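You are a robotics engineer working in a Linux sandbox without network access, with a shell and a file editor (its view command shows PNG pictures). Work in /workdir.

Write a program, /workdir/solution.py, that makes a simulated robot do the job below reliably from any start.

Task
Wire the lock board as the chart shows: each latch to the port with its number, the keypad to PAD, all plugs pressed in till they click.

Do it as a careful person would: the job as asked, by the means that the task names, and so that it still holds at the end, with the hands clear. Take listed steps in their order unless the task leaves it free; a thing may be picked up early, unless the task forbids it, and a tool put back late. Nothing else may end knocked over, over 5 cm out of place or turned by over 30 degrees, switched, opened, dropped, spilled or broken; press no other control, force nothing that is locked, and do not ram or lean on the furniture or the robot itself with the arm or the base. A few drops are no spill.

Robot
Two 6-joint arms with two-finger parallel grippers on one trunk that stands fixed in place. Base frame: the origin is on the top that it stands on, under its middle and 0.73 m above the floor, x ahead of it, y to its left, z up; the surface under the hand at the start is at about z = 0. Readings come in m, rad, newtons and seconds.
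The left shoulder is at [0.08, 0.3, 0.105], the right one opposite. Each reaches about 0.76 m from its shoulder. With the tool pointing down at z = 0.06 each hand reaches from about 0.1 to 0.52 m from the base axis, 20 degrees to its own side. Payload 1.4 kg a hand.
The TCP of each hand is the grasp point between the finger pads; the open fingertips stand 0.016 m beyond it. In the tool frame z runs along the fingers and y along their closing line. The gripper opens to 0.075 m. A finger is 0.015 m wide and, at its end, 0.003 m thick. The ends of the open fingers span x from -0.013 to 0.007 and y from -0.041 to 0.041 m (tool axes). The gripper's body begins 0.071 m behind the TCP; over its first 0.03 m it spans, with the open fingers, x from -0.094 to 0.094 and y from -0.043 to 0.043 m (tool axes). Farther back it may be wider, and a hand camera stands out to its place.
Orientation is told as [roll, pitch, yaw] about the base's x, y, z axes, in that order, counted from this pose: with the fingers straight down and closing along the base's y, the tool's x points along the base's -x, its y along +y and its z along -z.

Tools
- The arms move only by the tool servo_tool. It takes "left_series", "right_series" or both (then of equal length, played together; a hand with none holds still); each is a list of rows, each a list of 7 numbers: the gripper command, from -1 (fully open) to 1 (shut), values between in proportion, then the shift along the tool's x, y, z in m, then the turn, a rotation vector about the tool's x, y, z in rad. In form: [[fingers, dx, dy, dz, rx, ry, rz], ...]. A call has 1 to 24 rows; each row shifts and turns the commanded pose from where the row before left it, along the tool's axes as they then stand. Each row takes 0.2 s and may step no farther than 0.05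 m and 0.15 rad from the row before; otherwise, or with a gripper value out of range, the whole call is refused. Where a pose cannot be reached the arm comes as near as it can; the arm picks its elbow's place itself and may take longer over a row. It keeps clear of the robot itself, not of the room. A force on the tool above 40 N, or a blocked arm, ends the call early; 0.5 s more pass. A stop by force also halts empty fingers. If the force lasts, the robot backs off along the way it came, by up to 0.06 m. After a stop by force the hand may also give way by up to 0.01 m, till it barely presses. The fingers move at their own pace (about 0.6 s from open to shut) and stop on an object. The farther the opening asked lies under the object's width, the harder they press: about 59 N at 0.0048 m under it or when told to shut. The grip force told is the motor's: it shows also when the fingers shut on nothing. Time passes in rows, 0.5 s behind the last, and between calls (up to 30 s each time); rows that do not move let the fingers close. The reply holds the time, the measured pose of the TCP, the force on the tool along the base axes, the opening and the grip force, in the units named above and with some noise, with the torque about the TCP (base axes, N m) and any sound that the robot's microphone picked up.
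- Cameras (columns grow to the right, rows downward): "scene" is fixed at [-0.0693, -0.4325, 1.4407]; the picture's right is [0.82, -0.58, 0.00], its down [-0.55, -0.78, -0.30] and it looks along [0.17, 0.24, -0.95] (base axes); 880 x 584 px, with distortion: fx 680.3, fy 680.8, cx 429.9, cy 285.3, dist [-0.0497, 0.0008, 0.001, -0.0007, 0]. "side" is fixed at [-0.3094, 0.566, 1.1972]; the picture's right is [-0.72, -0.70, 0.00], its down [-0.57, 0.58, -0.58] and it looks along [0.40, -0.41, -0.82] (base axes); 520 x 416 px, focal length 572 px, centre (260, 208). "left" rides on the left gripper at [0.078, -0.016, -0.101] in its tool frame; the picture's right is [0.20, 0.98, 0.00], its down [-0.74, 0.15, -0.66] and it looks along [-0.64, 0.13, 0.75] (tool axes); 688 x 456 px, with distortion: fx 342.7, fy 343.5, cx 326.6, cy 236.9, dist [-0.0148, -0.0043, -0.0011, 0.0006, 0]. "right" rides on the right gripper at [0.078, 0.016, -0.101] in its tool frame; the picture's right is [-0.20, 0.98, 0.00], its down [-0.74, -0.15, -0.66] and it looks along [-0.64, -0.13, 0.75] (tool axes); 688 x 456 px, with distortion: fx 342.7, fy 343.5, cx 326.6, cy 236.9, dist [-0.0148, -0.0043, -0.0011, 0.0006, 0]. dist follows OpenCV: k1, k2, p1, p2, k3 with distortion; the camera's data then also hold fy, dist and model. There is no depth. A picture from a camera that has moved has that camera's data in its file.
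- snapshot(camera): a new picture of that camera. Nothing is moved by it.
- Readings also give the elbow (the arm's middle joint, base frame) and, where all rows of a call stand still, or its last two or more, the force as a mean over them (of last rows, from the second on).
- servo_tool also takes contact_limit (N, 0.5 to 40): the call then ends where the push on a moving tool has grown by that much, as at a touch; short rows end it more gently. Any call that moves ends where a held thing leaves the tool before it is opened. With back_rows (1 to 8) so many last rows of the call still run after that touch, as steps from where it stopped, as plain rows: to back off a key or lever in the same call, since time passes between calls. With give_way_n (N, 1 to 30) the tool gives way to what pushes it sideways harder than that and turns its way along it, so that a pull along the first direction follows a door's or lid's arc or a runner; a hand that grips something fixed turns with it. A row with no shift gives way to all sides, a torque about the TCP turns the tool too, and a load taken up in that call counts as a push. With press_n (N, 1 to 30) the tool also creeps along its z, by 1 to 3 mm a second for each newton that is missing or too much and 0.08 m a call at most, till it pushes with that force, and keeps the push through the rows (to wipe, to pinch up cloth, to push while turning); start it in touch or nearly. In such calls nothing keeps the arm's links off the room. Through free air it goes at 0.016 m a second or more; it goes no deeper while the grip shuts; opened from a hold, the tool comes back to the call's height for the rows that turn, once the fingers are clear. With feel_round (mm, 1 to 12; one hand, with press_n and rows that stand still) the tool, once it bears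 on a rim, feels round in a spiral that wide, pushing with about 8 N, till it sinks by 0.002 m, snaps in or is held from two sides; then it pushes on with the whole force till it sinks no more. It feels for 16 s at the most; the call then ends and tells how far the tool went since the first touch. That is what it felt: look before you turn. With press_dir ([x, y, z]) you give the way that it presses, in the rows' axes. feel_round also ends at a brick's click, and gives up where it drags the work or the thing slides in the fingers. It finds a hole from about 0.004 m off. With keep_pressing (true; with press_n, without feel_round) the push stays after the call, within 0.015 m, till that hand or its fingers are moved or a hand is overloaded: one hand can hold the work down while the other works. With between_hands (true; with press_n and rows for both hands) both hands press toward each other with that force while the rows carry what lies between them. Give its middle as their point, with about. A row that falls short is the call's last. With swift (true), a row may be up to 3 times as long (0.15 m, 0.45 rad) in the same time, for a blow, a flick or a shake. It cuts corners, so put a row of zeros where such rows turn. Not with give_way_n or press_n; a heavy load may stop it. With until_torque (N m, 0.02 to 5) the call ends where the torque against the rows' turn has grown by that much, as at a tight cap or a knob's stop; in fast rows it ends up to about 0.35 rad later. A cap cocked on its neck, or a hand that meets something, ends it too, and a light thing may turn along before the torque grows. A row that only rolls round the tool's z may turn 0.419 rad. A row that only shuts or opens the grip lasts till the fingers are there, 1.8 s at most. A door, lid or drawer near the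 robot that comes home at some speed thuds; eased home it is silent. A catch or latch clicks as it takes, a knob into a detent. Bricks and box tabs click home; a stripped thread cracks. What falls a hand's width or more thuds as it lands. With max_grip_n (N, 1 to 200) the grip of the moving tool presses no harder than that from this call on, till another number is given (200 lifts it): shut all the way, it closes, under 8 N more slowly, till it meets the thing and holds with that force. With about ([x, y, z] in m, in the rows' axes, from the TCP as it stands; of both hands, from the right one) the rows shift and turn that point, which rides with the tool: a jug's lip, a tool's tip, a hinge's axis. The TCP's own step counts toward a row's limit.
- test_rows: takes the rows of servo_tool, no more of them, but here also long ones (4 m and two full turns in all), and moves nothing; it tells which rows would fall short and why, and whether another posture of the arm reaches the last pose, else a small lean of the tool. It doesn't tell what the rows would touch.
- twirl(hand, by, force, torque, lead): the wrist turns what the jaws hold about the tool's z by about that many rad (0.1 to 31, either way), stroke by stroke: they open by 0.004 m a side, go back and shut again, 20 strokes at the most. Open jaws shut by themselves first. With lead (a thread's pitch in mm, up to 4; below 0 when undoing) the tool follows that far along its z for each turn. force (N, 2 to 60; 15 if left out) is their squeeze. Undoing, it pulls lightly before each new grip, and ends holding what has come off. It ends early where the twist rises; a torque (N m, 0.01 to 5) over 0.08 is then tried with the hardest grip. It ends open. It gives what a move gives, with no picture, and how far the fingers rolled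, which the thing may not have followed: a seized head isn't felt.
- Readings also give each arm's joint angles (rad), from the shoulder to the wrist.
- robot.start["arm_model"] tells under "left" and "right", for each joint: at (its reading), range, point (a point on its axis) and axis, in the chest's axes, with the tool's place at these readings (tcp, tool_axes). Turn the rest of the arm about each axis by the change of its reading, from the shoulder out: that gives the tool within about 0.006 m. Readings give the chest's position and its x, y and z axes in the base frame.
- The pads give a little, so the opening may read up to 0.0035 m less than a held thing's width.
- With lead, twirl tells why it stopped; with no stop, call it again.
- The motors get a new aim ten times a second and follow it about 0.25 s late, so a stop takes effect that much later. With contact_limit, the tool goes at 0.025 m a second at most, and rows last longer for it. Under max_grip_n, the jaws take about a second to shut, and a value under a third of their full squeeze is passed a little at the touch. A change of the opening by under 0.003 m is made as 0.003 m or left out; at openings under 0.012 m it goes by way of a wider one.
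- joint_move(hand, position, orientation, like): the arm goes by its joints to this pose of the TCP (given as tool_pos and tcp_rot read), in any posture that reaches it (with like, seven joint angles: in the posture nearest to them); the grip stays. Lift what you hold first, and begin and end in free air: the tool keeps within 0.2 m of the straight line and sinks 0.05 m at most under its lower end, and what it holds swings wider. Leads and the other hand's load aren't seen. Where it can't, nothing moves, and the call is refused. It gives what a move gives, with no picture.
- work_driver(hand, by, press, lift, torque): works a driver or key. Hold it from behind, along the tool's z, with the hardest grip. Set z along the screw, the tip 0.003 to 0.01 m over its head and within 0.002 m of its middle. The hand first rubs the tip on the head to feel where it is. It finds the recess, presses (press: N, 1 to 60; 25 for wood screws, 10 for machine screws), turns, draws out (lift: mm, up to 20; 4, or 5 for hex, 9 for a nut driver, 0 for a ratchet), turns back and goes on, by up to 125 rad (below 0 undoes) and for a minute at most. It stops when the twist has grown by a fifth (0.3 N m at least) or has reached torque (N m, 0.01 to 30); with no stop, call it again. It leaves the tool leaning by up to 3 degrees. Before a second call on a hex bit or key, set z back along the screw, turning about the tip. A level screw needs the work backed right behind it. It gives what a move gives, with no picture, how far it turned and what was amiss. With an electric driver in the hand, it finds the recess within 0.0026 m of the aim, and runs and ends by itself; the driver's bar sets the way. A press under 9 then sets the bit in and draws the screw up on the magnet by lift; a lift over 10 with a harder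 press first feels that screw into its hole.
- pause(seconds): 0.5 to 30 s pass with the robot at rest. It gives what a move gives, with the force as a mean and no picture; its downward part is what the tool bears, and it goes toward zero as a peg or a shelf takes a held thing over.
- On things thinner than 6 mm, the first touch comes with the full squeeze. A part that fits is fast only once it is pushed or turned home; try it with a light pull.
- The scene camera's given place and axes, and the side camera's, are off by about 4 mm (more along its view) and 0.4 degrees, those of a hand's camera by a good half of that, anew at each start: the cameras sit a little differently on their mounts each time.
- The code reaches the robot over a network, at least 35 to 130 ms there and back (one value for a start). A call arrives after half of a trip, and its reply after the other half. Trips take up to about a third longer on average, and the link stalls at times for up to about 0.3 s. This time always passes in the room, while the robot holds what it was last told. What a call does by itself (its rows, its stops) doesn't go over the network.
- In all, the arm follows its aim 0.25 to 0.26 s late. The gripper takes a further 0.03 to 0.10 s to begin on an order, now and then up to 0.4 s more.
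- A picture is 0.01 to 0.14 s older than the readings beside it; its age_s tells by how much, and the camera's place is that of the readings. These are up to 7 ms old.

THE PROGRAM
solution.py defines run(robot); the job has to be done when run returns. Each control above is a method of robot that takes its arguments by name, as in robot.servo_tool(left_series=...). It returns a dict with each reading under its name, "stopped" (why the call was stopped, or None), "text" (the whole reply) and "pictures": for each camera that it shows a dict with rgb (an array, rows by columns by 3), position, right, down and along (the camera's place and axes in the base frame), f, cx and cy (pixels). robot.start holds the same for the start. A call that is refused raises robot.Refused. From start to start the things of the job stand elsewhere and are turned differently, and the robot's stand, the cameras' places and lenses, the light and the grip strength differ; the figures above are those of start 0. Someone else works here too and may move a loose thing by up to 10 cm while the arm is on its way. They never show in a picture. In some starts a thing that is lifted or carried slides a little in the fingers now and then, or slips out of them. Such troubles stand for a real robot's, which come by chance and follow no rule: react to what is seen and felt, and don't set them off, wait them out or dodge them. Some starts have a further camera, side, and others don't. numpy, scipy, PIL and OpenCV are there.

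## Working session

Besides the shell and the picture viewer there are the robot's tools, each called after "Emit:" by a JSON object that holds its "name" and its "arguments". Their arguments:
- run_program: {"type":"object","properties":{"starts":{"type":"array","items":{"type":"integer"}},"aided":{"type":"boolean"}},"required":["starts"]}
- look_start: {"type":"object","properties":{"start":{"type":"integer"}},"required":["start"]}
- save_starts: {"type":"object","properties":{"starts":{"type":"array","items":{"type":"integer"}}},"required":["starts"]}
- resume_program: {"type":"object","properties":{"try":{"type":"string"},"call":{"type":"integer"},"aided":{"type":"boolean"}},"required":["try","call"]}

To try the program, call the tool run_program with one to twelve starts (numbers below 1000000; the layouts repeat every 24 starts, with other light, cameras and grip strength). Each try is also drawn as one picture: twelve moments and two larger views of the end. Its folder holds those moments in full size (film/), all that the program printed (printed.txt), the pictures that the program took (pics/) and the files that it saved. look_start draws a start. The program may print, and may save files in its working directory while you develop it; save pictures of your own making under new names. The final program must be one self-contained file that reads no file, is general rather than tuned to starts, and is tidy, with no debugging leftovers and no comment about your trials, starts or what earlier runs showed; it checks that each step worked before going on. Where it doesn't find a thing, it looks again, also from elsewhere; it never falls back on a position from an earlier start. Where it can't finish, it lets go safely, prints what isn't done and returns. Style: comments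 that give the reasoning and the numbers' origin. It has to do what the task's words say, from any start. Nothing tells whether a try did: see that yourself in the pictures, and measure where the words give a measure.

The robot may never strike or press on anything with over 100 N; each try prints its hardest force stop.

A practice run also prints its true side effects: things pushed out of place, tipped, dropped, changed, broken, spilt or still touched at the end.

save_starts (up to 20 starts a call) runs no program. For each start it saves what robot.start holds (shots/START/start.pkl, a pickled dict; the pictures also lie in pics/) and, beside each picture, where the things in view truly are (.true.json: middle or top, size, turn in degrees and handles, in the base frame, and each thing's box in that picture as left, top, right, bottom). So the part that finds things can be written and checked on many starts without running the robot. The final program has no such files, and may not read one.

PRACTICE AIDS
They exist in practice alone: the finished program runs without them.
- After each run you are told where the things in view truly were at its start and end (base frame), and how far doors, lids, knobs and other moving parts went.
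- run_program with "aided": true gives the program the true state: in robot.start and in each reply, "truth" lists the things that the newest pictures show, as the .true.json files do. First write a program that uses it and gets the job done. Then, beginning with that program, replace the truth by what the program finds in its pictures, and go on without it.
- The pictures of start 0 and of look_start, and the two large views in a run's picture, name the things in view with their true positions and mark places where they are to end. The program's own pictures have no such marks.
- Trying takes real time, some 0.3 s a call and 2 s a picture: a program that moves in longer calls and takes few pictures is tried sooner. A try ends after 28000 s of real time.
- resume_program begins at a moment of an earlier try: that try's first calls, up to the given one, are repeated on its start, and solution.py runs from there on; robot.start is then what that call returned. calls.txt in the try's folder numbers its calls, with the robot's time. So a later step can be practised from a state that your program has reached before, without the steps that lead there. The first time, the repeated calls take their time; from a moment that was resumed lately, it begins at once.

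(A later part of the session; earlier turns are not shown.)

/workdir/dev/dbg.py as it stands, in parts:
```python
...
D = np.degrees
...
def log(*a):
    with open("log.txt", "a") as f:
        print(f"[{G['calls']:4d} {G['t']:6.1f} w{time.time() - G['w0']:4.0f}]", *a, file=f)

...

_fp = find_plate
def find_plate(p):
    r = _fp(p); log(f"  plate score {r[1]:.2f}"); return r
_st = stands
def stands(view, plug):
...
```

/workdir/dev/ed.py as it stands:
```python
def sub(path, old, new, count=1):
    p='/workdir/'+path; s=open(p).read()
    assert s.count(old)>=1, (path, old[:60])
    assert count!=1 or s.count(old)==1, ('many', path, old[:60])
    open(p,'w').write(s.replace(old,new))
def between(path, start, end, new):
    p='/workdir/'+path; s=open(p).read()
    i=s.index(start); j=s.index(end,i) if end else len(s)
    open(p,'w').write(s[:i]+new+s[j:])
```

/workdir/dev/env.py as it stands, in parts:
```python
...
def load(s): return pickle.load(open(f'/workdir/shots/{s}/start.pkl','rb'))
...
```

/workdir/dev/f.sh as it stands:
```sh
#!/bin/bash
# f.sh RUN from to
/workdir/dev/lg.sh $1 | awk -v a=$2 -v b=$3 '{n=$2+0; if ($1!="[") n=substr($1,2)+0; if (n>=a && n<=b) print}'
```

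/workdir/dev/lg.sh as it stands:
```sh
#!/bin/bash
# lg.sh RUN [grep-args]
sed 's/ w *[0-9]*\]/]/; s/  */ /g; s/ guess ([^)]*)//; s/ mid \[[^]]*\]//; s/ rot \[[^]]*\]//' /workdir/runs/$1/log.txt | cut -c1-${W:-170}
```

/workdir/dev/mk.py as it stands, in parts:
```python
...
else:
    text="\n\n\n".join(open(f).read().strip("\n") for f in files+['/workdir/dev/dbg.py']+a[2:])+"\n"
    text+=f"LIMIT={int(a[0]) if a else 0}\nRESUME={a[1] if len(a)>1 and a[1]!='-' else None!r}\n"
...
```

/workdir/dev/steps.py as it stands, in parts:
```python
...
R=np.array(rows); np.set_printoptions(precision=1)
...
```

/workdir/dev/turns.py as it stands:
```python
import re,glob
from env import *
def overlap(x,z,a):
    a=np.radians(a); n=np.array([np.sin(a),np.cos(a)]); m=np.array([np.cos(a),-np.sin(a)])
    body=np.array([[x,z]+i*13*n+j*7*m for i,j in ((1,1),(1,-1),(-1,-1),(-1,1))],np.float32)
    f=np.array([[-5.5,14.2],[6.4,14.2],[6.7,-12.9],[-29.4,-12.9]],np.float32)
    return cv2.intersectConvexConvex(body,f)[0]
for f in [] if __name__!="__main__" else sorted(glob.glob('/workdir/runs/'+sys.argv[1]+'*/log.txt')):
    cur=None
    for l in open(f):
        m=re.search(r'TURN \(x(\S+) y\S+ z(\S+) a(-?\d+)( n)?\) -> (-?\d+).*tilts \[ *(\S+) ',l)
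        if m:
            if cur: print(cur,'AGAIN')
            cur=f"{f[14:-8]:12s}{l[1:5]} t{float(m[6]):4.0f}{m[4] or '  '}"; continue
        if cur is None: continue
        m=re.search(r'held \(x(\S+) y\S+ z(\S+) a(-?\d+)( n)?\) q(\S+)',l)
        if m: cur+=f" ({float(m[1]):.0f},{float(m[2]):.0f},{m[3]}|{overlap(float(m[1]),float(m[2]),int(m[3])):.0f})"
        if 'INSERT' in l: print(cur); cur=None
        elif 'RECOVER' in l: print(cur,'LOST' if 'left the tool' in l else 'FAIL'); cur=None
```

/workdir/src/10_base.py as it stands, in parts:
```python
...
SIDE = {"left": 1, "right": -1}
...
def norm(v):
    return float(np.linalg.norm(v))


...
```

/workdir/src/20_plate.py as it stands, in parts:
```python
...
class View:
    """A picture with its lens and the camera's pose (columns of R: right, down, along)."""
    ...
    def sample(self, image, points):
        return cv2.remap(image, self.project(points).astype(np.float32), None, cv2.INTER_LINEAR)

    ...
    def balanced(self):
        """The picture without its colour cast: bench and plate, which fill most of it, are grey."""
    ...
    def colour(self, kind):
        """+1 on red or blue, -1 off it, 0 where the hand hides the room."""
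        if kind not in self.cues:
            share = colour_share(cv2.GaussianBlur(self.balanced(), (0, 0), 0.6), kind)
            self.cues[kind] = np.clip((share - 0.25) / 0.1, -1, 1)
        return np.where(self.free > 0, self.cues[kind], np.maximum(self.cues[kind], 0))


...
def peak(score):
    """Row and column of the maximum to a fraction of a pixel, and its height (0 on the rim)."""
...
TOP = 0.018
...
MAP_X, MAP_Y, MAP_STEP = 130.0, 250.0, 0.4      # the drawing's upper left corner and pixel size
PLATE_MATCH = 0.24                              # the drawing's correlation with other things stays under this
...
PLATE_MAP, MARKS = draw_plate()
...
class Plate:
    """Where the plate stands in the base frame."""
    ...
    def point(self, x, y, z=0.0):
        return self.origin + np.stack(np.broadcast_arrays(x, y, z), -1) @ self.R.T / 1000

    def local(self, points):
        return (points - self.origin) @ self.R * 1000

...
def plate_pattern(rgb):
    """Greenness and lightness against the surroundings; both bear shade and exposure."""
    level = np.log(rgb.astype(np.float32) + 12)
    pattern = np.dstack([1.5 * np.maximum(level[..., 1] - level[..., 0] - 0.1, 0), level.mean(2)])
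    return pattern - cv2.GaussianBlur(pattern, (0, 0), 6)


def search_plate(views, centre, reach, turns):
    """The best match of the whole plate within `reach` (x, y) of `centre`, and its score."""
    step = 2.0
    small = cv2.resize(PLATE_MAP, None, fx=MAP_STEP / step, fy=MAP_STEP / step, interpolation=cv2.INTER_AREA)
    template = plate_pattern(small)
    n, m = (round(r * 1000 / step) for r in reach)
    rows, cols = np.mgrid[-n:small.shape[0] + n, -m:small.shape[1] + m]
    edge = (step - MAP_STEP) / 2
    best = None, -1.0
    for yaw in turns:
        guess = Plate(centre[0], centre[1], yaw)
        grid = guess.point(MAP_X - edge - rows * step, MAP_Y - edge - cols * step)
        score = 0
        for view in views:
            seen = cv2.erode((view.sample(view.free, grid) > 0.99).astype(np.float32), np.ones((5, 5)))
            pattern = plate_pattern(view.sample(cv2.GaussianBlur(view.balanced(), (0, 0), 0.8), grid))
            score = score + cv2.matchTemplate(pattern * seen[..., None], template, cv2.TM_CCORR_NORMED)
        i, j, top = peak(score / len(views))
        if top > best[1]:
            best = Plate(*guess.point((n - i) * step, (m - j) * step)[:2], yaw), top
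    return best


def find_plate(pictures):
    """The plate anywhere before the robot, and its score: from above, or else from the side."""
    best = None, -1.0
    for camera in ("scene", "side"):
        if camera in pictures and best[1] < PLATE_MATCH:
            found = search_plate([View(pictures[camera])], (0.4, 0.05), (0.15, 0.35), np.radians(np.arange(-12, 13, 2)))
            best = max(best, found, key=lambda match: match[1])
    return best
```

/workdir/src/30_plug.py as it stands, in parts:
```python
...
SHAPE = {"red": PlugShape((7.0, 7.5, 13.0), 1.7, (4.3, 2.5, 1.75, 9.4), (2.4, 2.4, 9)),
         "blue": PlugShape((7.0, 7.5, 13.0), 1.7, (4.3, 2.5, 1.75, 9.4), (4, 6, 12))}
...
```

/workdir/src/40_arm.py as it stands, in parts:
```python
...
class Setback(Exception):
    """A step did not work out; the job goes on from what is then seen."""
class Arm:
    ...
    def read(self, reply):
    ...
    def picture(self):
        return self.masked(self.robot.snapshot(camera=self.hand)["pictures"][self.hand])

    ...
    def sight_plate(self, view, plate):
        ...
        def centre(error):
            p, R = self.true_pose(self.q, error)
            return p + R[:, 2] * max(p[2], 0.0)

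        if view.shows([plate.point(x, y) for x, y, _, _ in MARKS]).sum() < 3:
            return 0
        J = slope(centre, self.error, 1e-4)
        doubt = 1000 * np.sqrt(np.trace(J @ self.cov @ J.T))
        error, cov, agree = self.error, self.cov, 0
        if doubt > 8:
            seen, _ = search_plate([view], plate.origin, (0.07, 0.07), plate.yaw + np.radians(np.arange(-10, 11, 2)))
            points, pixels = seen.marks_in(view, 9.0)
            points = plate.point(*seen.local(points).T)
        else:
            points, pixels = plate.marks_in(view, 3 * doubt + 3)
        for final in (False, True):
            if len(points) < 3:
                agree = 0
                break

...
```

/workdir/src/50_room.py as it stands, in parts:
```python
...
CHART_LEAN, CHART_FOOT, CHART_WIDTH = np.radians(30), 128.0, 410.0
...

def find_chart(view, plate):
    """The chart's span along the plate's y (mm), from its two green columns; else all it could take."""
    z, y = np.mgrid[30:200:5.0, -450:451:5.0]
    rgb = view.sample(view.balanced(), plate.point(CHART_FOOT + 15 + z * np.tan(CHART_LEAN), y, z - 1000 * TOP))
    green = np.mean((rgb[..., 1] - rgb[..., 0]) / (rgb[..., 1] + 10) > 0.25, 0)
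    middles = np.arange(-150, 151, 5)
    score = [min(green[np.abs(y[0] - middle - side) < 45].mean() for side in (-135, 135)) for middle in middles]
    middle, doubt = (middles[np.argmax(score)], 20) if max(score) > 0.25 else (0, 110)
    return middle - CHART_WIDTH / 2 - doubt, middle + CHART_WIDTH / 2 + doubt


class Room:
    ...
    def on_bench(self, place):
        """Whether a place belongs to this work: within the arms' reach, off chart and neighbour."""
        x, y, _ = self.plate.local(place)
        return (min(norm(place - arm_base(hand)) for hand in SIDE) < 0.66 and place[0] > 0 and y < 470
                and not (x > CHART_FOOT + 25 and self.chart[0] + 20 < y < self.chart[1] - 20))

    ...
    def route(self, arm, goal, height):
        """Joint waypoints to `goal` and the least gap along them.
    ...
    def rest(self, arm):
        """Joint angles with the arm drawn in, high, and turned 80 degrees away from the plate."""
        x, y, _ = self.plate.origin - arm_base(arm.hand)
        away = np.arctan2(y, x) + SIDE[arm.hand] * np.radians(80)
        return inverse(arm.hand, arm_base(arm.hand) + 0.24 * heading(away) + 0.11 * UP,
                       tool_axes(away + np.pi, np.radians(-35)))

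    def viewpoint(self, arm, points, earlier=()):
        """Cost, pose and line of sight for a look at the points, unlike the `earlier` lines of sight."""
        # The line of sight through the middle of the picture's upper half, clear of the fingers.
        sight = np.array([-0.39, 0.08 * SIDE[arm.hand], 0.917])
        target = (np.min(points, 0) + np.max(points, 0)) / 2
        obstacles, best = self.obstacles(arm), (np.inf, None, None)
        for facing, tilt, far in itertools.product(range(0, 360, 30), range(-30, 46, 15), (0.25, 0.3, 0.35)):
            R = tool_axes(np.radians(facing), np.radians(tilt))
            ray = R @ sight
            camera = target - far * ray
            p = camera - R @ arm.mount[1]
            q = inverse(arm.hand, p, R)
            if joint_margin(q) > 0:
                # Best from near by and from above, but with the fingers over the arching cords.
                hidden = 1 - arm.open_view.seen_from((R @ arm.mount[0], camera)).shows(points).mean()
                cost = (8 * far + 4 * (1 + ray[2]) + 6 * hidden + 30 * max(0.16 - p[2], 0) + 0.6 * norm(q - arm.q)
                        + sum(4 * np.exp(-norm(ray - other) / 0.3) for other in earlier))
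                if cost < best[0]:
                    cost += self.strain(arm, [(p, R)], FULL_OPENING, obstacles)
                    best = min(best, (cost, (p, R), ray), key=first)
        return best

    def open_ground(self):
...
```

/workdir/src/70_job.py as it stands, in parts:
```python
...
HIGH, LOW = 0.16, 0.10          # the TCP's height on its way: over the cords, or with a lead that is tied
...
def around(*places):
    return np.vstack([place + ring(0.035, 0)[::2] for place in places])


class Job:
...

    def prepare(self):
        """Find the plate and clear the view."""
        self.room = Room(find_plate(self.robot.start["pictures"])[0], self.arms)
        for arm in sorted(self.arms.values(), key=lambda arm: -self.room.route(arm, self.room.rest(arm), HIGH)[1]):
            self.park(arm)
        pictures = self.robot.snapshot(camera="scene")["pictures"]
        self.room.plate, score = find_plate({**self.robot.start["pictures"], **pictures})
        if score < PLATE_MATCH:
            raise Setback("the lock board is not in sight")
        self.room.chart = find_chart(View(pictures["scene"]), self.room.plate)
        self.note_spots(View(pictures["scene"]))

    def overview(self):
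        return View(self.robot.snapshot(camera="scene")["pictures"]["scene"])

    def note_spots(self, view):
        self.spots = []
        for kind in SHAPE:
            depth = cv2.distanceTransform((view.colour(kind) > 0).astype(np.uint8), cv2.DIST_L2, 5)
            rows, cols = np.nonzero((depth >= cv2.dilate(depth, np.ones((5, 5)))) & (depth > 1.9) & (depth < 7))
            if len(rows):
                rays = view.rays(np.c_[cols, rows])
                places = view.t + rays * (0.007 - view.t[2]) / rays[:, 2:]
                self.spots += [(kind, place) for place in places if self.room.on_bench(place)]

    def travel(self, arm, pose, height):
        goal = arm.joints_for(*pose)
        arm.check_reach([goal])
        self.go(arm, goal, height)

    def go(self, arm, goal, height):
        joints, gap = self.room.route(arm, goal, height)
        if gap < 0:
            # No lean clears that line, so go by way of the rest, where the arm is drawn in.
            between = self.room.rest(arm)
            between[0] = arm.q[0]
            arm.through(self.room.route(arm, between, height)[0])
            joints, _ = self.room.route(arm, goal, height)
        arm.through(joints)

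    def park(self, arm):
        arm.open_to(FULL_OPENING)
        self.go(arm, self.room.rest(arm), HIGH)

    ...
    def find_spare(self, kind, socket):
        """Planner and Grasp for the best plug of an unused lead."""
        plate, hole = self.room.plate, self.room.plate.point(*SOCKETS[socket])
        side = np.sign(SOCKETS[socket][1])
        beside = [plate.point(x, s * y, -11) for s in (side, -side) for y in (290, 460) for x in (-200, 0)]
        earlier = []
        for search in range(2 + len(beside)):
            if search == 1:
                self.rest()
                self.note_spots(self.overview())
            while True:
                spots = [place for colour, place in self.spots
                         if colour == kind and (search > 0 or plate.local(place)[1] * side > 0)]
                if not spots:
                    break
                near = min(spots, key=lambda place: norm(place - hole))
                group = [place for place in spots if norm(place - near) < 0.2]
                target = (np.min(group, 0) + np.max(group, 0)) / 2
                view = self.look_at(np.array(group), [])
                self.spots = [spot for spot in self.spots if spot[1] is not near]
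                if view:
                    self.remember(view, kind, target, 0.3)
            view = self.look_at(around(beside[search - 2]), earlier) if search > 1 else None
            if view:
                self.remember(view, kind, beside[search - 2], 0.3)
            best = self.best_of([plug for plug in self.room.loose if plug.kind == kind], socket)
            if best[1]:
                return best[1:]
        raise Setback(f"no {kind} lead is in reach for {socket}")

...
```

```bash
cd /workdir/dev; cat > e.py <<'E'
from ed import *
between('src/20_plate.py', 'def find_plate(pictures):', '    return best\n', '''def find_plate(view):
    """The plate anywhere before the robot, and its score."""
    return search_plate([view], (0.4, 0.05), (0.15, 0.35), np.radians(np.arange(-12, 13, 2)))
''') if 0 else None
s=open('/workdir/src/20_plate.py').read()
i=s.index('def search_plate(views')
s=s[:i]+'''def search_plate(view, centre=(0.4, 0.05), reach=(0.15, 0.35), yaw=0.0):
    """Score and Plate for the best match within `reach` (x, y) of `centre` and 12 degrees of `yaw`."""
    step = 2.0
    small = cv2.resize(PLATE_MAP, None, fx=MAP_STEP / step, fy=MAP_STEP / step, interpolation=cv2.INTER_AREA)
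    template, image = plate_pattern(small), cv2.GaussianBlur(view.balanced(), (0, 0), 0.8)
    n, m = (round(r * 1000 / step) for r in reach)
    rows, cols = np.mgrid[-n:small.shape[0] + n, -m:small.shape[1] + m]
    edge, matches = (step - MAP_STEP) / 2, []
    for turn in yaw + np.radians(np.arange(-12, 13, 2)):
        guess = Plate(centre[0], centre[1], turn)
        grid = guess.point(MAP_X - edge - rows * step, MAP_Y - edge - cols * step)
        seen = cv2.erode((view.sample(view.free, grid) > 0.99).astype(np.float32), np.ones((5, 5)))
        pattern = plate_pattern(view.sample(image, grid)) * seen[..., None]
        i, j, score = peak(cv2.matchTemplate(pattern, template, cv2.TM_CCORR_NORMED))
        matches.append((score, Plate(*guess.point((n - i) * step, (m - j) * step)[:2], turn)))
    return max(matches, key=first)
'''
open('/workdir/src/20_plate.py','w').write(s)
sub('src/40_arm.py','''            seen, _ = search_plate([view], plate.origin, (0.07, 0.07), plate.yaw + np.radians(np.arange(-10, 11, 2)))
''','''            _, seen = search_plate(view, plate.origin, (0.07, 0.07), plate.yaw)
''')
s=open('/workdir/src/70_job.py').read()
i=s.index('    def prepare(self):'); j=s.index('    def travel(self')
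s=s[:i]+'''    def prepare(self):
        """Find the plate, the chart and the leads. The arms hide one part at the start and another at rest."""
        pictures = self.robot.start["pictures"]
        views = [View(pictures["scene"])]
        match = search_plate(views[0])
        if match[0] < PLATE_MATCH and "side" in pictures:
            match = max(match, search_plate(View(pictures["side"])), key=first)
        self.room = Room(match[1], self.arms)
        for arm in sorted(self.arms.values(), key=lambda arm: -self.room.route(arm, self.room.rest(arm), HIGH)[1]):
            self.park(arm)
        views.append(self.overview())
        match = max(match, search_plate(views[1]), key=first)
        for y, arm in itertools.product((0.2, 0.0), self.arms.values()):
            if match[0] < PLATE_MATCH:
                _, pose, _ = self.room.viewpoint(arm, around(np.array([0.35, y * SIDE[arm.hand], 0.0])))
                self.travel(arm, pose, HIGH)
                match = max(match, search_plate(arm.picture()), key=first)
                self.park(arm)
        if match[0] < PLATE_MATCH:
            raise Setback("the lock board is not in sight")
        self.room.plate = match[1]
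        self.room.chart = find_chart(views, self.room.plate)
        self.spots = [spot for view in views for spot in self.spots_in(view)]

    def overview(self):
        return View(self.robot.snapshot(camera="scene")["pictures"]["scene"])

    def spots_in(self, view):
        """Kind and place of whatever is red or blue and as thick as a plug, 4 to 14 pixels from afar."""
        spots = []
        for kind in SHAPE:
            depth = cv2.distanceTransform((view.colour(kind) > 0).astype(np.uint8), cv2.DIST_L2, 5)
            rows, cols = np.nonzero((depth >= cv2.dilate(depth, np.ones((5, 5)))) & (depth > 1.9) & (depth < 7))
            if len(rows):
                rays = view.rays(np.c_[cols, rows])
                places = view.t + rays * (0.007 - view.t[2]) / rays[:, 2:]
                spots += [(kind, place) for place in places if self.room.on_bench(place)]
        return spots

'''+s[j:]
s=s.replace("self.note_spots(self.overview())","self.spots = self.spots_in(self.overview())")
open('/workdir/src/70_job.py','w').write(s)
sub('src/50_room.py','''def find_chart(view, plate):''','''def find_chart(views, plate):''')
sub('src/50_room.py','''    rgb = view.sample(view.balanced(), plate.point(CHART_FOOT + 15 + z * np.tan(CHART_LEAN), y, z - 1000 * TOP))
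    green = np.mean((rgb[..., 1] - rgb[..., 0]) / (rgb[..., 1] + 10) > 0.25, 0)
''','''    face = plate.point(CHART_FOOT + 15 + z * np.tan(CHART_LEAN), y, z - 1000 * TOP)
    rgb = np.array([view.sample(view.balanced(), face) for view in views])
    green = np.any((rgb[..., 1] - rgb[..., 0]) / (rgb[..., 1] + 10) > 0.25, 0).mean(0)
''')
sub('dev/dbg.py','''_fp = find_plate
def find_plate(p):
    r = _fp(p); log(f"  plate score {r[1]:.2f}"); return r
''','''_fp = search_plate
def search_plate(*a):
    r = _fp(*a); log(f"  plate score {r[0]:.2f}", r[1].origin * 1000, D(r[1].yaw)); return r
''')
E
python3 e.py; cat > fp.py <<'E'
from env import *
import os
for s in sorted(int(d) for d in os.listdir('../shots')):
    st=load(s); P=st['pictures']
    tr=json.load(open(glob.glob(f'../shots/{s}/pics/*scene.true.json')[0]))
    v=View(P['scene']); sc,p=search_plate(v)
    ch=[t for t in tr['things'] if 'chart' in t['name']]
    class Rb: start=st
    job=Job(Rb); job.room=Room(p,job.arms); job.room.chart=find_chart([v],p)
    sp=job.spots_in(v)
    plugs=[t for t in tr['things'] if t['name'].endswith('plug')]
    hit=sum(any(k in t['name'] and norm(pl-t['centre'])<0.03 for k,pl in sp) for t in plugs)
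    print(s,f'{sc:.2f}',job.room.chart,[ (c.get('centre') or c.get('top')) and round(p.local(np.array(c.get('centre') or c.get('top')))[1]) for c in ch],len(sp),hit,len(plugs))
E
python3 fp.py
```

```text
0 0.48 (np.float64(-155.0), np.float64(295.0)) [] 83 10 10
1 0.39 (np.float64(-135.0), np.float64(315.0)) [] 35 9 10
2 0.52 (np.float64(-190.0), np.float64(260.0)) [] 362 9 10
3 0.43 (np.float64(-140.0), np.float64(310.0)) [] 433 8 10
4 0.48 (np.float64(-250.0), np.float64(200.0)) [] 545 10 10
5 0.33 (-315.0, 315.0) [] 67 10 10
6 0.46 (np.float64(-250.0), np.float64(200.0)) [] 128 10 10
7 0.56 (np.float64(-220.0), np.float64(230.0)) [] 179 9 10
8 0.52 (-315.0, 315.0) [] 394 10 10
9 0.44 (np.float64(-290.0), np.float64(160.0)) [] 76 8 10
10 0.39 (np.float64(-290.0), np.float64(160.0)) [] 74 10 10
11 0.49 (-315.0, 315.0) [] 465 9 10
12 0.51 (np.float64(-195.0), np.float64(255.0)) [] 263 10 10
13 0.46 (np.float64(-345.0), np.float64(105.0)) [] 182 9 10
14 0.39 (np.float64(-200.0), np.float64(250.0)) [] 173 9 10
15 0.39 (-315.0, 315.0) [] 155 10 10
16 0.51 (np.float64(-285.0), np.float64(165.0)) [] 155 10 10
17 0.64 (np.float64(-265.0), np.float64(185.0)) [] 81 10 10
18 0.36 (np.float64(-200.0), np.float64(250.0)) [] 194 10 10
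19 0.29 (np.float64(-200.0), np.float64(250.0)) [] 214 10 10
20 0.40 (np.float64(-260.0), np.float64(190.0)) [] 152 10 10
21 0.55 (np.float64(-145.0), np.float64(305.0)) [] 337 10 10
22 0.45 (np.float64(-250.0), np.float64(200.0)) [] 232 10 10
23 0.35 (-315.0, 315.0) [] 73 10 10
100 0.57 (np.float64(-255.0), np.float64(195.0)) [] 137 10 10
101 0.36 (np.float64(-290.0), np.float64(160.0)) [] 56 10 10
102 0.55 (np.float64(-250.0), np.float64(200.0)) [] 213 9 10
103 0.46 (np.float64(-220.0), np.float64(230.0)) [] 204 10 10
104 0.60 (np.float64(-170.0), np.float64(280.0)) [] 320 9 10
105 0.56 (np.float64(-280.0), np.float64(170.0)) [] 197 10 10
106 0.27 (-315.0, 315.0) [] 280 10 10
107 0.51 (-315.0, 315.0) [] 46 9 10
108 0.56 (np.float64(-195.0), np.float64(255.0)) [] 277 9 10
109 0.42 (np.float64(-340.0), np.float64(110.0)) [] 313 8 10
110 0.24 (np.float64(-200.0), np.float64(250.0)) [] 275 6 10
111 0.44 (-315.0, 315.0) [] 136 10 10
112 0.21 (-315.0, 315.0) [] 308 10 10
113 0.43 (np.float64(-275.0), np.float64(175.0)) [] 237 10 10
114 0.33 (-315.0, 315.0) [] 174 10 10
115 0.31 (-315.0, 315.0) [] 411 9 10
116 0.46 (np.float64(-270.0), np.float64(180.0)) [] 357 7 10
117 0.33 (np.float64(-160.0), np.float64(290.0)) [] 74 10 10
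118 0.51 (np.float64(-250.0), np.float64(200.0)) [] 196 10 10
119 0.42 (-315.0, 315.0) [] 50 10 10
```

```bash
cd /workdir/dev; cat steps.py; python3 turns.py 036; python3 turns.py 035
```

```text
import re,glob,sys
from env import *
from turns import overlap
rows=[]
for f in sorted(sum([glob.glob('/workdir/runs/'+a+'*/log.txt') for a in sys.argv[2:]],[])):
    on=False
    for l in open(f):
        if 'TURN' in l: on=True; prev=None; pend=None; k=0; tgt=int(re.search(r'-> (-?\d+)',l)[1]); continue
        if 'INSERT' in l or 'RECOVER' in l: on=False
        if not on: continue
        m=re.search(r'bear \[(.*?)\] aim \[(.*?)\] got \[(.*?)\] F \[(.*?)\]',l)
        if m: pend=[np.array(g.split(),float) for g in m.groups()]; continue
        m=re.search(r'  v\d+ (\w+).* t(-?\d+) r',l)
        if m: tilt=int(m[2])
        m=re.search(r'held \(x(\S+) y\S+ z(\S+) a(-?\d+)( n)?\) q(\S+) guess \(x\S+ y\S+ z\S+ a(-?\d+)',l)
        if m:
            cur=(float(m[1]),float(m[2]),int(m[3]),float(m[5]),tilt)
            if pend is not None and prev and min(cur[3],prev[3])>0.7:
                F=norm(pend[0]); w=pend[0]/F; aim=(3*int(m[6])-prev[2])/2; s=np.sign(prev[2]-tgt)
                rows.append((s,k,F,prev[2],prev[2]+prev[4],s*(prev[2]-aim),s*(prev[2]-cur[2]),(pend[2]-pend[1])@w,(pend[2]-pend[1])[2],s*(prev[0]-cur[0]),cur[1]-prev[1],overlap(*prev[:3]),-pend[3]@w))
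            if pend is not None: k+=1
            pend=None; prev=cur
R=np.array(rows); np.set_printoptions(precision=1)
print('sense k F angle world asked done over dz_hand dx dz overlap Fread')
P=R[R[:,0]>0]
for lo,hi in ((45,70),(35,45),(25,35),(15,25),(0,15)):
    S=P[(P[:,4]>=lo)&(P[:,4]<hi)]; print(lo,hi,len(S),S.mean(0),'\n      sd',S.std(0))
P=R[R[:,0]<0]
for lo,hi in ((45,70),(30,45),(0,30)):
    S=P[(-P[:,4]>=lo)&(-P[:,4]<hi)]; print('neg',lo,hi,len(S),S.mean(0),'\n      sd',S.std(0))
P=R[(R[:,0]>0)&(R[:,4]<30)]
print(P[np.argsort(P[:,11])][:28])
036_start24   21 t -23   (3,6,59|230) (4,5,59|224) (2,11,61|186) (-4,13,31|157) (-7,13,9|143)
036_start24  111 t -34   (3,8,85|215) (1,10,71|198) (-1,12,53|169) (-3,14,44|145) (-9,14,16|109)
036_start24  159 t -41   (2,10,92|183) (-0,12,61|166) (-1,12,49|178) (-3,14,39|139) (-10,17,27|44)
036_start24  198 t -22   (3,10,73|201) (0,11,60|186) (-4,14,42|134) (-8,14,21|103)
036_start24  237 t -33   (3,9,81|205) (2,10,72|202) (-1,11,51|201) (-4,12,41|171) (-6,14,33|117) (-10,14,24|77)
036_start24  282 t -24   (4,10,73|189) (1,13,52|171) (-1,14,40|153) (-4,15,28|125)
036_start24  323 t -26 n (4,8,80|200) (7,5,79|171) (3,10,69|199) (3,10,69|196) (1,11,56|190) (9,2,71|140) (2,16,41|127) (-9,18,35|32) LOST
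036_start24  357 t -23 n (3,8,77|207) (2,10,59|205) (-1,12,51|176) (-5,15,42|98) LOST
036_start24  390 t -25 n (3,6,74|233) (2,6,74|236) (1,8,57|248) (-2,10,49|207) (-7,13,43|118) (-10,15,35|66)
036_start24  449 t -22   (2,10,70|194) (-1,12,53|174) (-3,13,40|156) (-5,14,33|129) (-8,15,22|100)
036_start24  497 t -33   (6,9,83|166) (5,11,63|172) (2,14,50|142) (0,16,36|125) (-1,17,32|118) (-1,16,29|125)
036_start24  548 t -20   (-2,11,47|202) (-4,13,41|156) (-7,14,28|107)
036_start24  590 t -25 n (4,7,76|217) (3,8,75|216) (3,9,65|219) (-1,13,40|180) (-5,14,29|126)
036_start24  643 t -42   (2,10,91|172) (-0,13,67|145) (-0,14,46|147) (-2,16,39|105) (-9,19,25|36)
036_start24  693 t  24   (-6,8,-77|225) (-3,16,-64|92) (-4,11,-40|197) (-3,11,-19|214) (-5,9,-61|217) (-2,12,-23|191) (-0,7,-15|258) (-3,4,-13|309) (-4,-1,17|349) (-1,5,-25|286) (-0,5,-30|273) (6,3,6|173) LOST
036_start24  748 t  12   (-3,13,-65|148) (-2,13,-60|141) (1,15,-37|114) (8,13,5|84) (13,10,25|34)
036_start24  796 t  14 n (-6,14,-66|135) (-6,14,-66|135) (-3,17,-39|114) (7,15,-2|71) (12,12,13|37) AGAIN
036_start24  819 t -40 n (12,12,13|36) (19,5,34|0)
035_start11   18 t -24   (3,11,74|180) (1,12,57|171) (-3,14,28|157) (-5,14,11|155)
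035_start11  110 t -46 n (4,6,97|214) (3,9,74|213) (0,11,56|190) (-3,14,48|141) (-7,16,38|76) (-14,17,33|3) (-15,18,30|0) LOST
035_start11  159 t  12 n (-3,12,-64|161) (-3,12,-63|158) (0,17,-49|82) (5,13,-19|109) (10,11,10|71)
035_start11  199 t -29 n (3,7,81|222) (2,8,67|230) (-0,10,49|214) (-3,11,36|203) (-4,12,30|179)
035_start11  255 t -23   (3,10,74|190) (0,13,57|163) (-2,13,43|154) (-9,16,13|86)
035_start11  298 t -23   (3,5,75|238) (1,7,62|253) (0,7,51|263) (-0,8,49|265) (-4,10,37|226) (-8,10,24|174)
035_start11  344 t -13   (-1,11,65|186) (-2,12,55|170) (-6,13,35|136) (-12,13,14|90)
035_start11  385 t -22   (4,10,72|184) (1,14,56|148) (-3,16,43|110) (-8,17,29|55)
035_start11  424 t -24   (1,10,73|208) (-1,11,63|188) (-4,13,42|150) (-7,14,29|107)
035_start11  517 t -30   (4,6,76|222) (4,5,85|217) (3,8,60|225) (3,6,101|217) (-0,13,54|156) (-10,18,28|37)
035_start11  677 t  21 n (-5,9,-72|213) (-2,14,-38|147) (-2,14,-38|146) (-2,15,-36|134) (-2,15,-36|138) (1,10,-33|185) (1,9,-36|196) (6,7,1|139)
035_start11  764 t -27   (15,9,87|61) (12,14,63|68) (6,20,29|70) (2,22,13|59)
035_start5    16 t -20   (2,11,65|185) (1,12,56|183) (-0,13,50|173) (-4,14,34|147) (-8,14,21|114)
035_start5    97 t  34   (-6,11,-87|176) (-4,13,-60|153) (-1,14,-38|139) (4,13,-16|118) (7,12,-3|101)
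035_start5   142 t -34   (2,10,87|191) (0,12,74|171) (-4,13,36|163) (-4,13,34|155) (-5,14,27|140)
035_start5   188 t -26   (2,7,78|233) (-0,10,66|208) (-2,12,47|188) (-5,12,24|180)
035_start5   229 t -24 n (4,21,74|26) (-4,25,38|7)
035_start5   259 t -30   (0,11,56|190) (-1,12,51|191) (-2,12,50|171) (-5,14,37|128)
035_start5   312 t -20 n (6,22,64|27) (0,25,39|16) (-5,26,17|9)
035_start5   349 t -43   (3,9,96|183) (3,9,97|185) (1,12,74|156) (-2,14,55|130) (-4,16,45|92) (-9,16,23|61)
035_start5   392 t  23   (-5,12,-74|167) (-4,13,-64|156) (-1,17,-37|105) (4,14,-20|111) (10,10,13|65) (11,9,12|59) FAIL
035_start5   432 t  24   (-5,11,-76|177) (-4,13,-65|147) (-2,15,-52|118) (-2,19,-40|82) FAIL
035_start5   466 t  13   (-1,12,-65|143) (2,16,-32|93) (2,15,-34|104) (2,15,-37|106) (2,13,-42|117) (2,13,-43|120) (6,6,-7|145) (2,10,-65|161) AGAIN
035_start5   490 t  14   (1,11,-67|141) (1,12,-66|133) (5,10,-34|115) (9,8,0|84)
035_start5   563 t -10 n (-1,10,-34|204) (1,8,-33|212) (3,9,-9|173) (5,10,22|178)
035_start5   611 t -25   (2,12,76|166) (-0,13,63|148) (-0,13,63|148) (-3,14,43|128) (-7,16,32|78)
035_start5   658 t -46 n (6,10,98|136) (3,16,71|102) (-1,18,41|79) (-3,19,30|71)
035_start5   697 t -26   (1,11,76|174) (-1,12,67|160) (-4,14,46|132) (-7,14,17|118)
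035_start5   740 t -34   (4,10,87|167) (1,14,65|136) (-1,16,43|104) (-5,18,26|76)
035_start5   779 t -39 n (3,11,88|163) (1,13,65|159) (-2,15,40|125) (-4,16,27|117)
035_start5   819 t  13 n (-1,12,-65|147) (-0,11,-62|152) (-0,11,-62|152) (-0,11,-62|151) AGAIN
035_start5   840 t  10 n (-0,12,-62|148) (0,11,-59|149) (2,13,-40|115) (6,8,-17|140) (7,6,-13|132) (10,2,8|80)
```

```bash
cd /workdir/runs/036_start24; ls | head -20; ls | wc -l; head -c 1500 calls.txt; ls pics | wc -l; ls pics | tail -4; du -sh . ; df -h /workdir | tail -1
```

```text
calls.txt
cp0003.pkl
cp0021.pkl
cp0047.pkl
cp0063.pkl
cp0096.pkl
cp0111.pkl
cp0145.pkl
cp0159.pkl
cp0189.pkl
cp0198.pkl
cp0224.pkl
cp0237.pkl
cp0273.pkl
cp0282.pkl
cp0310.pkl
cp0323.pkl
cp0344.pkl
cp0357.pkl
cp0377.pkl
44
1 2.7 s servo_tool
2 5.1 s servo_tool
3 5.2 s snapshot
4 9.4 s servo_tool
5 9.5 s snapshot
6 12.6 s servo_tool
7 12.7 s snapshot
8 17.0 s servo_tool
9 20.6 s servo_tool
10 20.7 s snapshot
11 23.8 s servo_tool
12 23.9 s snapshot
13 29.8 s servo_tool
14 30.1 s snapshot
15 31.8 s servo_tool
16 31.8 s snapshot
17 33.1 s servo_tool
18 35.0 s servo_tool
19 36.3 s servo_tool
20 37.3 s servo_tool
21 37.3 s snapshot
22 45.1 s servo_tool
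23 45.2 s snapshot
24 46.8 s servo_tool
25 48.6 s servo_tool
26 49.7 s servo_tool
27 49.8 s snapshot
28 51.3 s servo_tool
29 53.2 s servo_tool
30 54.1 s servo_tool
31 54.2 s snapshot
32 55.7 s servo_tool
33 57.1 s servo_tool
34 58.1 s servo_tool
35 58.1 s snapshot
36 59.2 s servo_tool
37 60.2 s servo_tool
38 60.2 s snapshot
39 63.4 s servo_tool
40 63.4 s snapshot
41 66.5 s servo_tool
42 66.6 s snapshot
43 68.6 s servo_tool
44 69.7 s servo_tool
45 70.8 s servo_tool
46 72.2 s servo_tool
47 73.1 s servo_tool
48 76.2 s servo_tool
49 76.2 s snapshot
50 79.1 s servo_tool
51 83.5 s servo_tool
52 83.6 s snapshot
53 89.8 s servo_tool
54 95.2 s servo_tool
55 95.2 s snapshot
56 96.9 s servo_tool
57 97.2 s snapshot
58 98.5 s servo_tool
59 99.3 s servo_tool
60 101.2 s servo_tool
61 102.5 s servo_tool
62 103.5 s servo_tool
63 103.5 s snapshot
64 108.3 s servo_tool
65 108.3 s snapshot
66 111.6 s servo_tool
67 111.6 s snapshot
68 114.7 s servo_tool
69 114.8 s snapshot
70 117.7 s servo_tool
71 117.8 s snapshot
72 120.9 s servo_tool
73 120.9 s snapshot
74 123.9 s servo_480
896_left.json
896_left.png
898_left.json
898_left.png
288M	.
/dev/vda        252G  4.8G   77G   6% /
```

```bash
cd /workdir/dev; W=200 ./f.sh 036_start24 323 380
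```

```text
[ 323 463.7] v99 right [ -79. -232.9 67.5] f-120 t4 r-1 marks 12 d[ 1.1 1.7 -0.6] 
[ 323 463.7] held (x3.4 y-0.0 z9.4 a78 n) q0.92 span 14.0 tip [ -91.6 -255.4 55.2] 
[ 323 463.7] cp source [ -80.6 -236. 7.3]
[ 323 463.7] TURN (x3.4 y-0.0 z9.4 a78 n) -> 15 at [ -80.5 -202. 18. ] way [0. 1. 0.] tilts [-26. -10.]
[ 326 470.4] v100 right [ -85.5 -224.9 53.1] f90 t-26 r-1 marks 5 d[0.1 0.7 0.5] 
[ 326 470.4] held (x4.4 y0.2 z8.2 a80 n) q0.47 span 14.0 tip [ -85.4 -206.8 30.8] 
[ 326 470.4] held (x7.3 y0.7 z5.3 a79 n) q0.49 span 14.0 tip [ -84.8 -203.1 32. ] 
[ 327 471.9] settled off [-0.4 -0.2 -1.5]
[ 328 473.8] bear [0. 4. 0.] aim [ -80.5 -194.8 18.2] got [ -81.7 -191.9 17.2] F [ 1.4 -2.8 -1.4]
[ 330 474.8] v101 right [ -83.1 -215.9 57.3] f90 t-24 r-0 marks 7 d[0.6 0.3 0.1] 
[ 330 474.8] held (x3.1 y0.0 z9.7 a69 n) q0.55 span 13.9 tip [ -83.3 -201.7 31.5] 
[ 330 474.8] held (x3.0 y0.0 z9.9 a69 n) q0.66 span 13.9 tip [ -83.3 -201.7 31.4] 
[ 331 476.4] settled off [ 0.1 0.5 -0.3]
[ 332 477.8] bear [0. 5.4 0. ] aim [ -80.5 -195.4 13.6] got [ -82.7 -194. 11.4] F [ 0.7 -1.2 -2.1]
[ 334 478.7] v102 right [ -83.6 -209.2 56.2] f91 t-22 r-0 marks 8 d[0.4 0.1 0.4] 
[ 334 478.7] held (x0.9 y-0.0 z11.4 a56 n) q0.56 span 13.9 tip [ -83.9 -200.4 27.1] 
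[ 334 478.7] held (x9.4 y0.8 z2.5 a71 n) q0.50 span 13.9 tip [ -83.2 -184.9 35.9] 
[ 335 480.4] settled off [ 0.7 0.2 -0.2]
[ 336 482.3] bear [0. 6. 0.] aim [ -80.5 -193.4 14.9] got [ -80.9 -184.2 15.8] F [ 2.2 -0.6 0.2]
[ 338 483.2] v103 right [ -83.1 -197.7 61.7] f91 t-16 r-0 marks 10 d[0.3 0.4 0.1] 
[ 338 483.2] held (x2.4 y-0.1 z16.1 a41 n) q0.30 span 13.9 tip [ -83.5 -190.6 25.6] 
[ 338 483.2] held (x-8.7 y-0.0 z18.3 a35 n) q0.61 span 13.9 tip [ -83.2 -204.1 25.7] 
[ 339 484.9] settled off [ 0.2 0.6 -0.5]
[ 340 486.4] !! servo_tool heard None stopped stopped in row 4 (right hand): the held thing left the tool; the commanded pose is now the measured one
[ 341 487.2] RECOVER <run_path>.Setback: the right arm was stopped: stopped in row 4 (right hand): the held thing left the tool; the commanded pose is now the measured one
[ 344 490.5] === CONNECT red port 6 latch 6
[ 346 492.8] v104 right [-112.4 -258. 152.8] f60 t30 r-0 marks 12 d[-0.9 0.1 -0.7] 
[ 346 492.8] plugs (0.1s) r[ -74.1 -237.9 11. ] hd152 tl93 y0.9 q0.84
[ 348 497.5] v105 right [-139.3 -213. 152. ] f-180 t-14 r0 marks 16 d[-0. 0.1 -0.2] 
[ 348 497.5] plugs (0.3s) r[ -74.8 -237.6 10.2] hd153 tl91 y0.9 q0.86
[ 348 497.5] trace [ -74.8 -237.6 10.2] 0.99; [-200.7 -347.5 6.8] 148.32; last [ 156.2 -137. 0.1] zmax 82
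[ 348 497.5] END r[ -74.8 -237.6 10.2] hd153 tl91 y0.9 q0.86
[ 348 497.5] best of 1: 12.0 r[ -74.8 -237.6 10.2] hd153 tl91 y0.9 q0.86 right [ -72.3 -241.8 20. ] f153 t6 r15
[ 350 502.7] v106 right [ -74.5 -257.5 71.7] f153 t6 r15 marks 5 d[-0.1 -0.2 -0.1] 
[ 350 502.7] track r[ -73.9 -238.1 9.4] hd153 tl91 y0.9 q0.89 
[ 350 502.7] grasp 9.7 [ -71.5 -242.5 19.2] f152 t6 r16 (x3.0 y0.0 z10.5 a85) 0.032
[ 352 504.4] v107 right [ -71.5 -248.8 36.6] f152 t6 r15 marks 3 d[-0.1 -1. -0.2] 
[ 352 504.4] track r[ -73.7 -238.1 9.1] hd153 tl91 y0.9 q0.88 
[ 353 505.8] settled off [ 0.8 -0.3 0.3]
[ 357 510.5] v108 right [ -70.9 -240.8 68.5] f152 t6 r16 marks 6 d[ 0.6 -0.7 -0.3] 
[ 357 510.5] held (x3.3 y-0.1 z8.6 a75 n) q0.75 span 14.1 tip [ -92.3 -225.8 57.3] 
[ 357 510.5] cp source [ -74.8 -237.6 10.2]
[ 357 510.5] TURN (x3.3 y-0.1 z8.6 a75 n) -> 25 at [ -35.5 -202. 18. ] way [0. 1. 0.] tilts [-22.9 -20. ]
[ 359 513.9] v109 right [ -36.8 -223.3 54. ] f90 t-23 r-1 marks 0 d[0. 0. 0.] 
[ 359 513.9] held (x3.4 y-0.0 z8.5 a77 n) q0.84 span 14.0 tip [ -37.2 -205.9 31.7] 
[ 360 515.3] settled off [0.1 0.2 0.5]
[ 361 517.2] bear [0. 4. 0.] aim [ -35.5 -196.7 14.9] got [ -36.6 -193.8 15.2] F [-2.7 -3. -1.4]
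[ 363 518.2] v110 right [ -38.7 -213.2 54.7] f90 t-22 r-1 marks 0 d[0. 0. 0.] 
[ 363 518.2] held (x1.8 y0.1 z10.3 a59 n) q0.85 span 14.0 tip [ -39. -202.3 26.7] 
[ 364 519.6] settled off [-0.2 -1.1 1.1]
[ 365 521.0] bear [0. 3.9 0. ] aim [ -35.5 -195.5 13.9] got [ -37.5 -195.2 12.3] F [-4.1 -4.7 -2.1]
[ 367 521.9] v111 right [ -38.7 -208.4 56.3] f90 t-22 r-1 marks 3 d[ 0.7 0.2 -0.1] 
[ 367 521.9] held (x-0.9 y0.0 z12.3 a51 n) q0.90 span 14.0 tip [ -39.2 -202.9 26.1] 
[ 368 523.4] settled off [ 0.8 -1.2 0.7]
[ 369 524.8] bear [0. 5.1 0. ] aim [ -35.5 -197.1 12.4] got [ -37. -191.6 14.6] F [-0.9 -2.1 -1. ]
[ 371 525.8] v112 right [ -38.5 -199.8 62.7] f90 t-20 r-0 marks 5 d[ 0.2 -0. 0.1] 
[ 371 525.8] held (x-5.2 y0.1 z15.2 a42 n) q0.80 span 13.9 tip [ -38.6 -201.8 29.8] 
[ 372 527.2] settled off [-0. -1.2 0.4]
[ 373 528.9] !! servo_tool heard None stopped stopped in row 4 (right hand): the held thing left the tool; the commanded pose is now the measured one
[ 374 529.7] RECOVER <run_path>.Setback: the right arm was stopped: stopped in row 4 (right hand): the held thing left the tool; the commanded pose is now the measured one
[ 377 533.3] === CONNECT red port 6 latch 6
[ 379 535.8] v113 right [-111.3 -257.8 154.4] f60 t30 r0 marks 12 d[-0.6 0.2 -0.5] 
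[ 379 535.8] plugs (0.1s) r[ -50.7 -224. 9.3] hd143 tl82 y0.2 q0.89
```

```bash
cd /workdir/dev; cat turns.py; cat > st2.py <<'E'
import sys
sys.argv=['x','x','033','034','035','036']
import io,contextlib
with contextlib.redirect_stdout(io.StringIO()): exec(open('steps.py').read())
np.set_printoptions(precision=2)
for s in (1,-1):
    P=R[(R[:,0]==s)]
    w=np.abs(P[:,4])
    for lo,hi in ((45,70),(35,45),(25,35),(15,25),(0,15)):
        S=P[(w>=lo)&(w<hi)]
        if len(S): print(s,lo,hi,len(S),'F',S[:,2].mean().round(1),'asked',S[:,5].mean().round(),'done',S[:,6].mean().round(),S[:,6].std().round(),'over',S[:,7].mean().round(1),S[:,7].std().round(1),'need',(S[:,2]-.3*S[:,7]).mean().round(1),(S[:,2]-.3*S[:,7]).std().round(1),'dx',S[:,9].mean().round(1),'dz',S[:,10].mean().round(1),'dzhand',S[:,8].mean().round(1))
P=R[(R[:,0]>0)&(R[:,6]>3)]
A=np.c_[np.ones(len(P)),P[:,2]-4.5,(P[:,4]-35)/10,(P[:,11]-170)/50]
for name,y in (('over',P[:,7]),('done-asked',P[:,6]-P[:,5]),('dx',P[:,9]),('dz',P[:,10])):
    c=np.linalg.lstsq(A,y,rcond=None)[0]; print(name,c,(y-A@c).std(),y.std())
A=np.c_[np.ones(len(P)),P[:,6]/57.3,(P[:,4]-35)/10,P[:,8]]
for name,y in (('dx',P[:,9]),('dz',P[:,10])):
    c=np.linalg.lstsq(A,y,rcond=None)[0]; print(name,'on done,world,dzhand',c,(y-A@c).std(),y.std())
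# autocorrelation of need
need=R[:,2]-.3*R[:,7]
I=[i for i in range(1,len(R)) if R[i,1]==R[i-1,1]+1 and R[i,0]>0]
for lo,hi in ((45,70),(35,45),(0,35)):
    J=np.array([i for i in I if lo<=R[i,4]<hi]); print(lo,len(J),np.polyfit(need[J-1],need[J],1),np.corrcoef(need[J-1],need[J])[0,1])
E
python3 st2.py
```

```text
import re,glob
from env import *
def overlap(x,z,a):
    a=np.radians(a); n=np.array([np.sin(a),np.cos(a)]); m=np.array([np.cos(a),-np.sin(a)])
    body=np.array([[x,z]+i*13*n+j*7*m for i,j in ((1,1),(1,-1),(-1,-1),(-1,1))],np.float32)
    f=np.array([[-5.5,14.2],[6.4,14.2],[6.7,-12.9],[-29.4,-12.9]],np.float32)
    return cv2.intersectConvexConvex(body,f)[0]
for f in [] if __name__!="__main__" else sorted(glob.glob('/workdir/runs/'+sys.argv[1]+'*/log.txt')):
    cur=None
    for l in open(f):
        m=re.search(r'TURN \(x(\S+) y\S+ z(\S+) a(-?\d+)( n)?\) -> (-?\d+).*tilts \[ *(\S+) ',l)
        if m:
            if cur: print(cur,'AGAIN')
            cur=f"{f[14:-8]:12s}{l[1:5]} t{float(m[6]):4.0f}{m[4] or '  '}"; continue
        if cur is None: continue
        m=re.search(r'held \(x(\S+) y\S+ z(\S+) a(-?\d+)( n)?\) q(\S+)',l)
        if m: cur+=f" ({float(m[1]):.0f},{float(m[2]):.0f},{m[3]}|{overlap(float(m[1]),float(m[2]),int(m[3])):.0f})"
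        if 'INSERT' in l: print(cur); cur=None
        elif 'RECOVER' in l: print(cur,'LOST' if 'left the tool' in l else 'FAIL'); cur=None
1 45 70 33 F 4.1 asked 19.0 done 16.0 8.0 over 0.3 1.9 need 4.0 0.6 dx 2.2 dz 2.3 dzhand -3.3
1 35 45 28 F 4.9 asked 18.0 done 17.0 8.0 over 1.2 3.0 need 4.5 1.0 dx 2.8 dz 1.8 dzhand -3.2
1 25 35 31 F 5.1 asked 16.0 done 14.0 7.0 over 0.5 2.6 need 5.0 1.4 dx 2.9 dz 1.6 dzhand -3.1
1 15 25 33 F 5.2 asked 15.0 done 16.0 7.0 over 1.9 2.9 need 4.6 1.2 dx 3.8 dz 1.1 dzhand -2.6
1 0 15 9 F 4.3 asked 11.0 done 8.0 5.0 over -0.3 3.5 need 4.4 0.9 dx 1.9 dz 0.6 dzhand -1.6
-1 45 70 10 F 5.0 asked 21.0 done 11.0 10.0 over -0.6 3.6 need 5.2 1.3 dx 1.4 dz 1.3 dzhand -0.1
-1 35 45 2 F 4.6 asked 21.0 done 14.0 13.0 over -2.4 3.7 need 5.3 0.5 dx 2.1 dz 1.3 dzhand -3.9
-1 25 35 3 F 5.4 asked 21.0 done 29.0 9.0 over 4.2 3.8 need 4.1 1.6 dx 4.4 dz -2.1 dzhand -1.2
-1 15 25 4 F 5.9 asked 21.0 done 16.0 7.0 over 0.1 3.8 need 5.9 2.2 dx 3.3 dz -2.2 dzhand -1.3
-1 0 15 3 F 3.6 asked 22.0 done 21.0 7.0 over 0.4 2.8 need 3.5 0.6 dx 4.4 dz -2.0 dzhand 0.5
over [ 0.68  1.25  0.34 -0.96] 2.3040543965272082 2.702873783781513
done-asked [-1.34  0.3   0.38 -3.33] 6.127736104236306 6.697932346970626
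dx [ 2.76  0.47  0.04 -0.99] 1.1634678847584061 1.4770335552235254
dz [ 1.76  0.04  0.55 -0.45] 0.9661907062866146 1.1746120889157914
dx on done,world,dzhand [ 1.19  6.5  -0.42  0.03] 1.1750871388728483 1.4770335552235254
dz on done,world,dzhand [1.38 2.09 0.41 0.06] 0.985902478953289 1.1746120889157914
45 2 [-0.27  6.59] -1.0
35 20 [0.84 1.02] 0.61998485846479
0 66 [0.84 0.99] 0.7211270521286736
```

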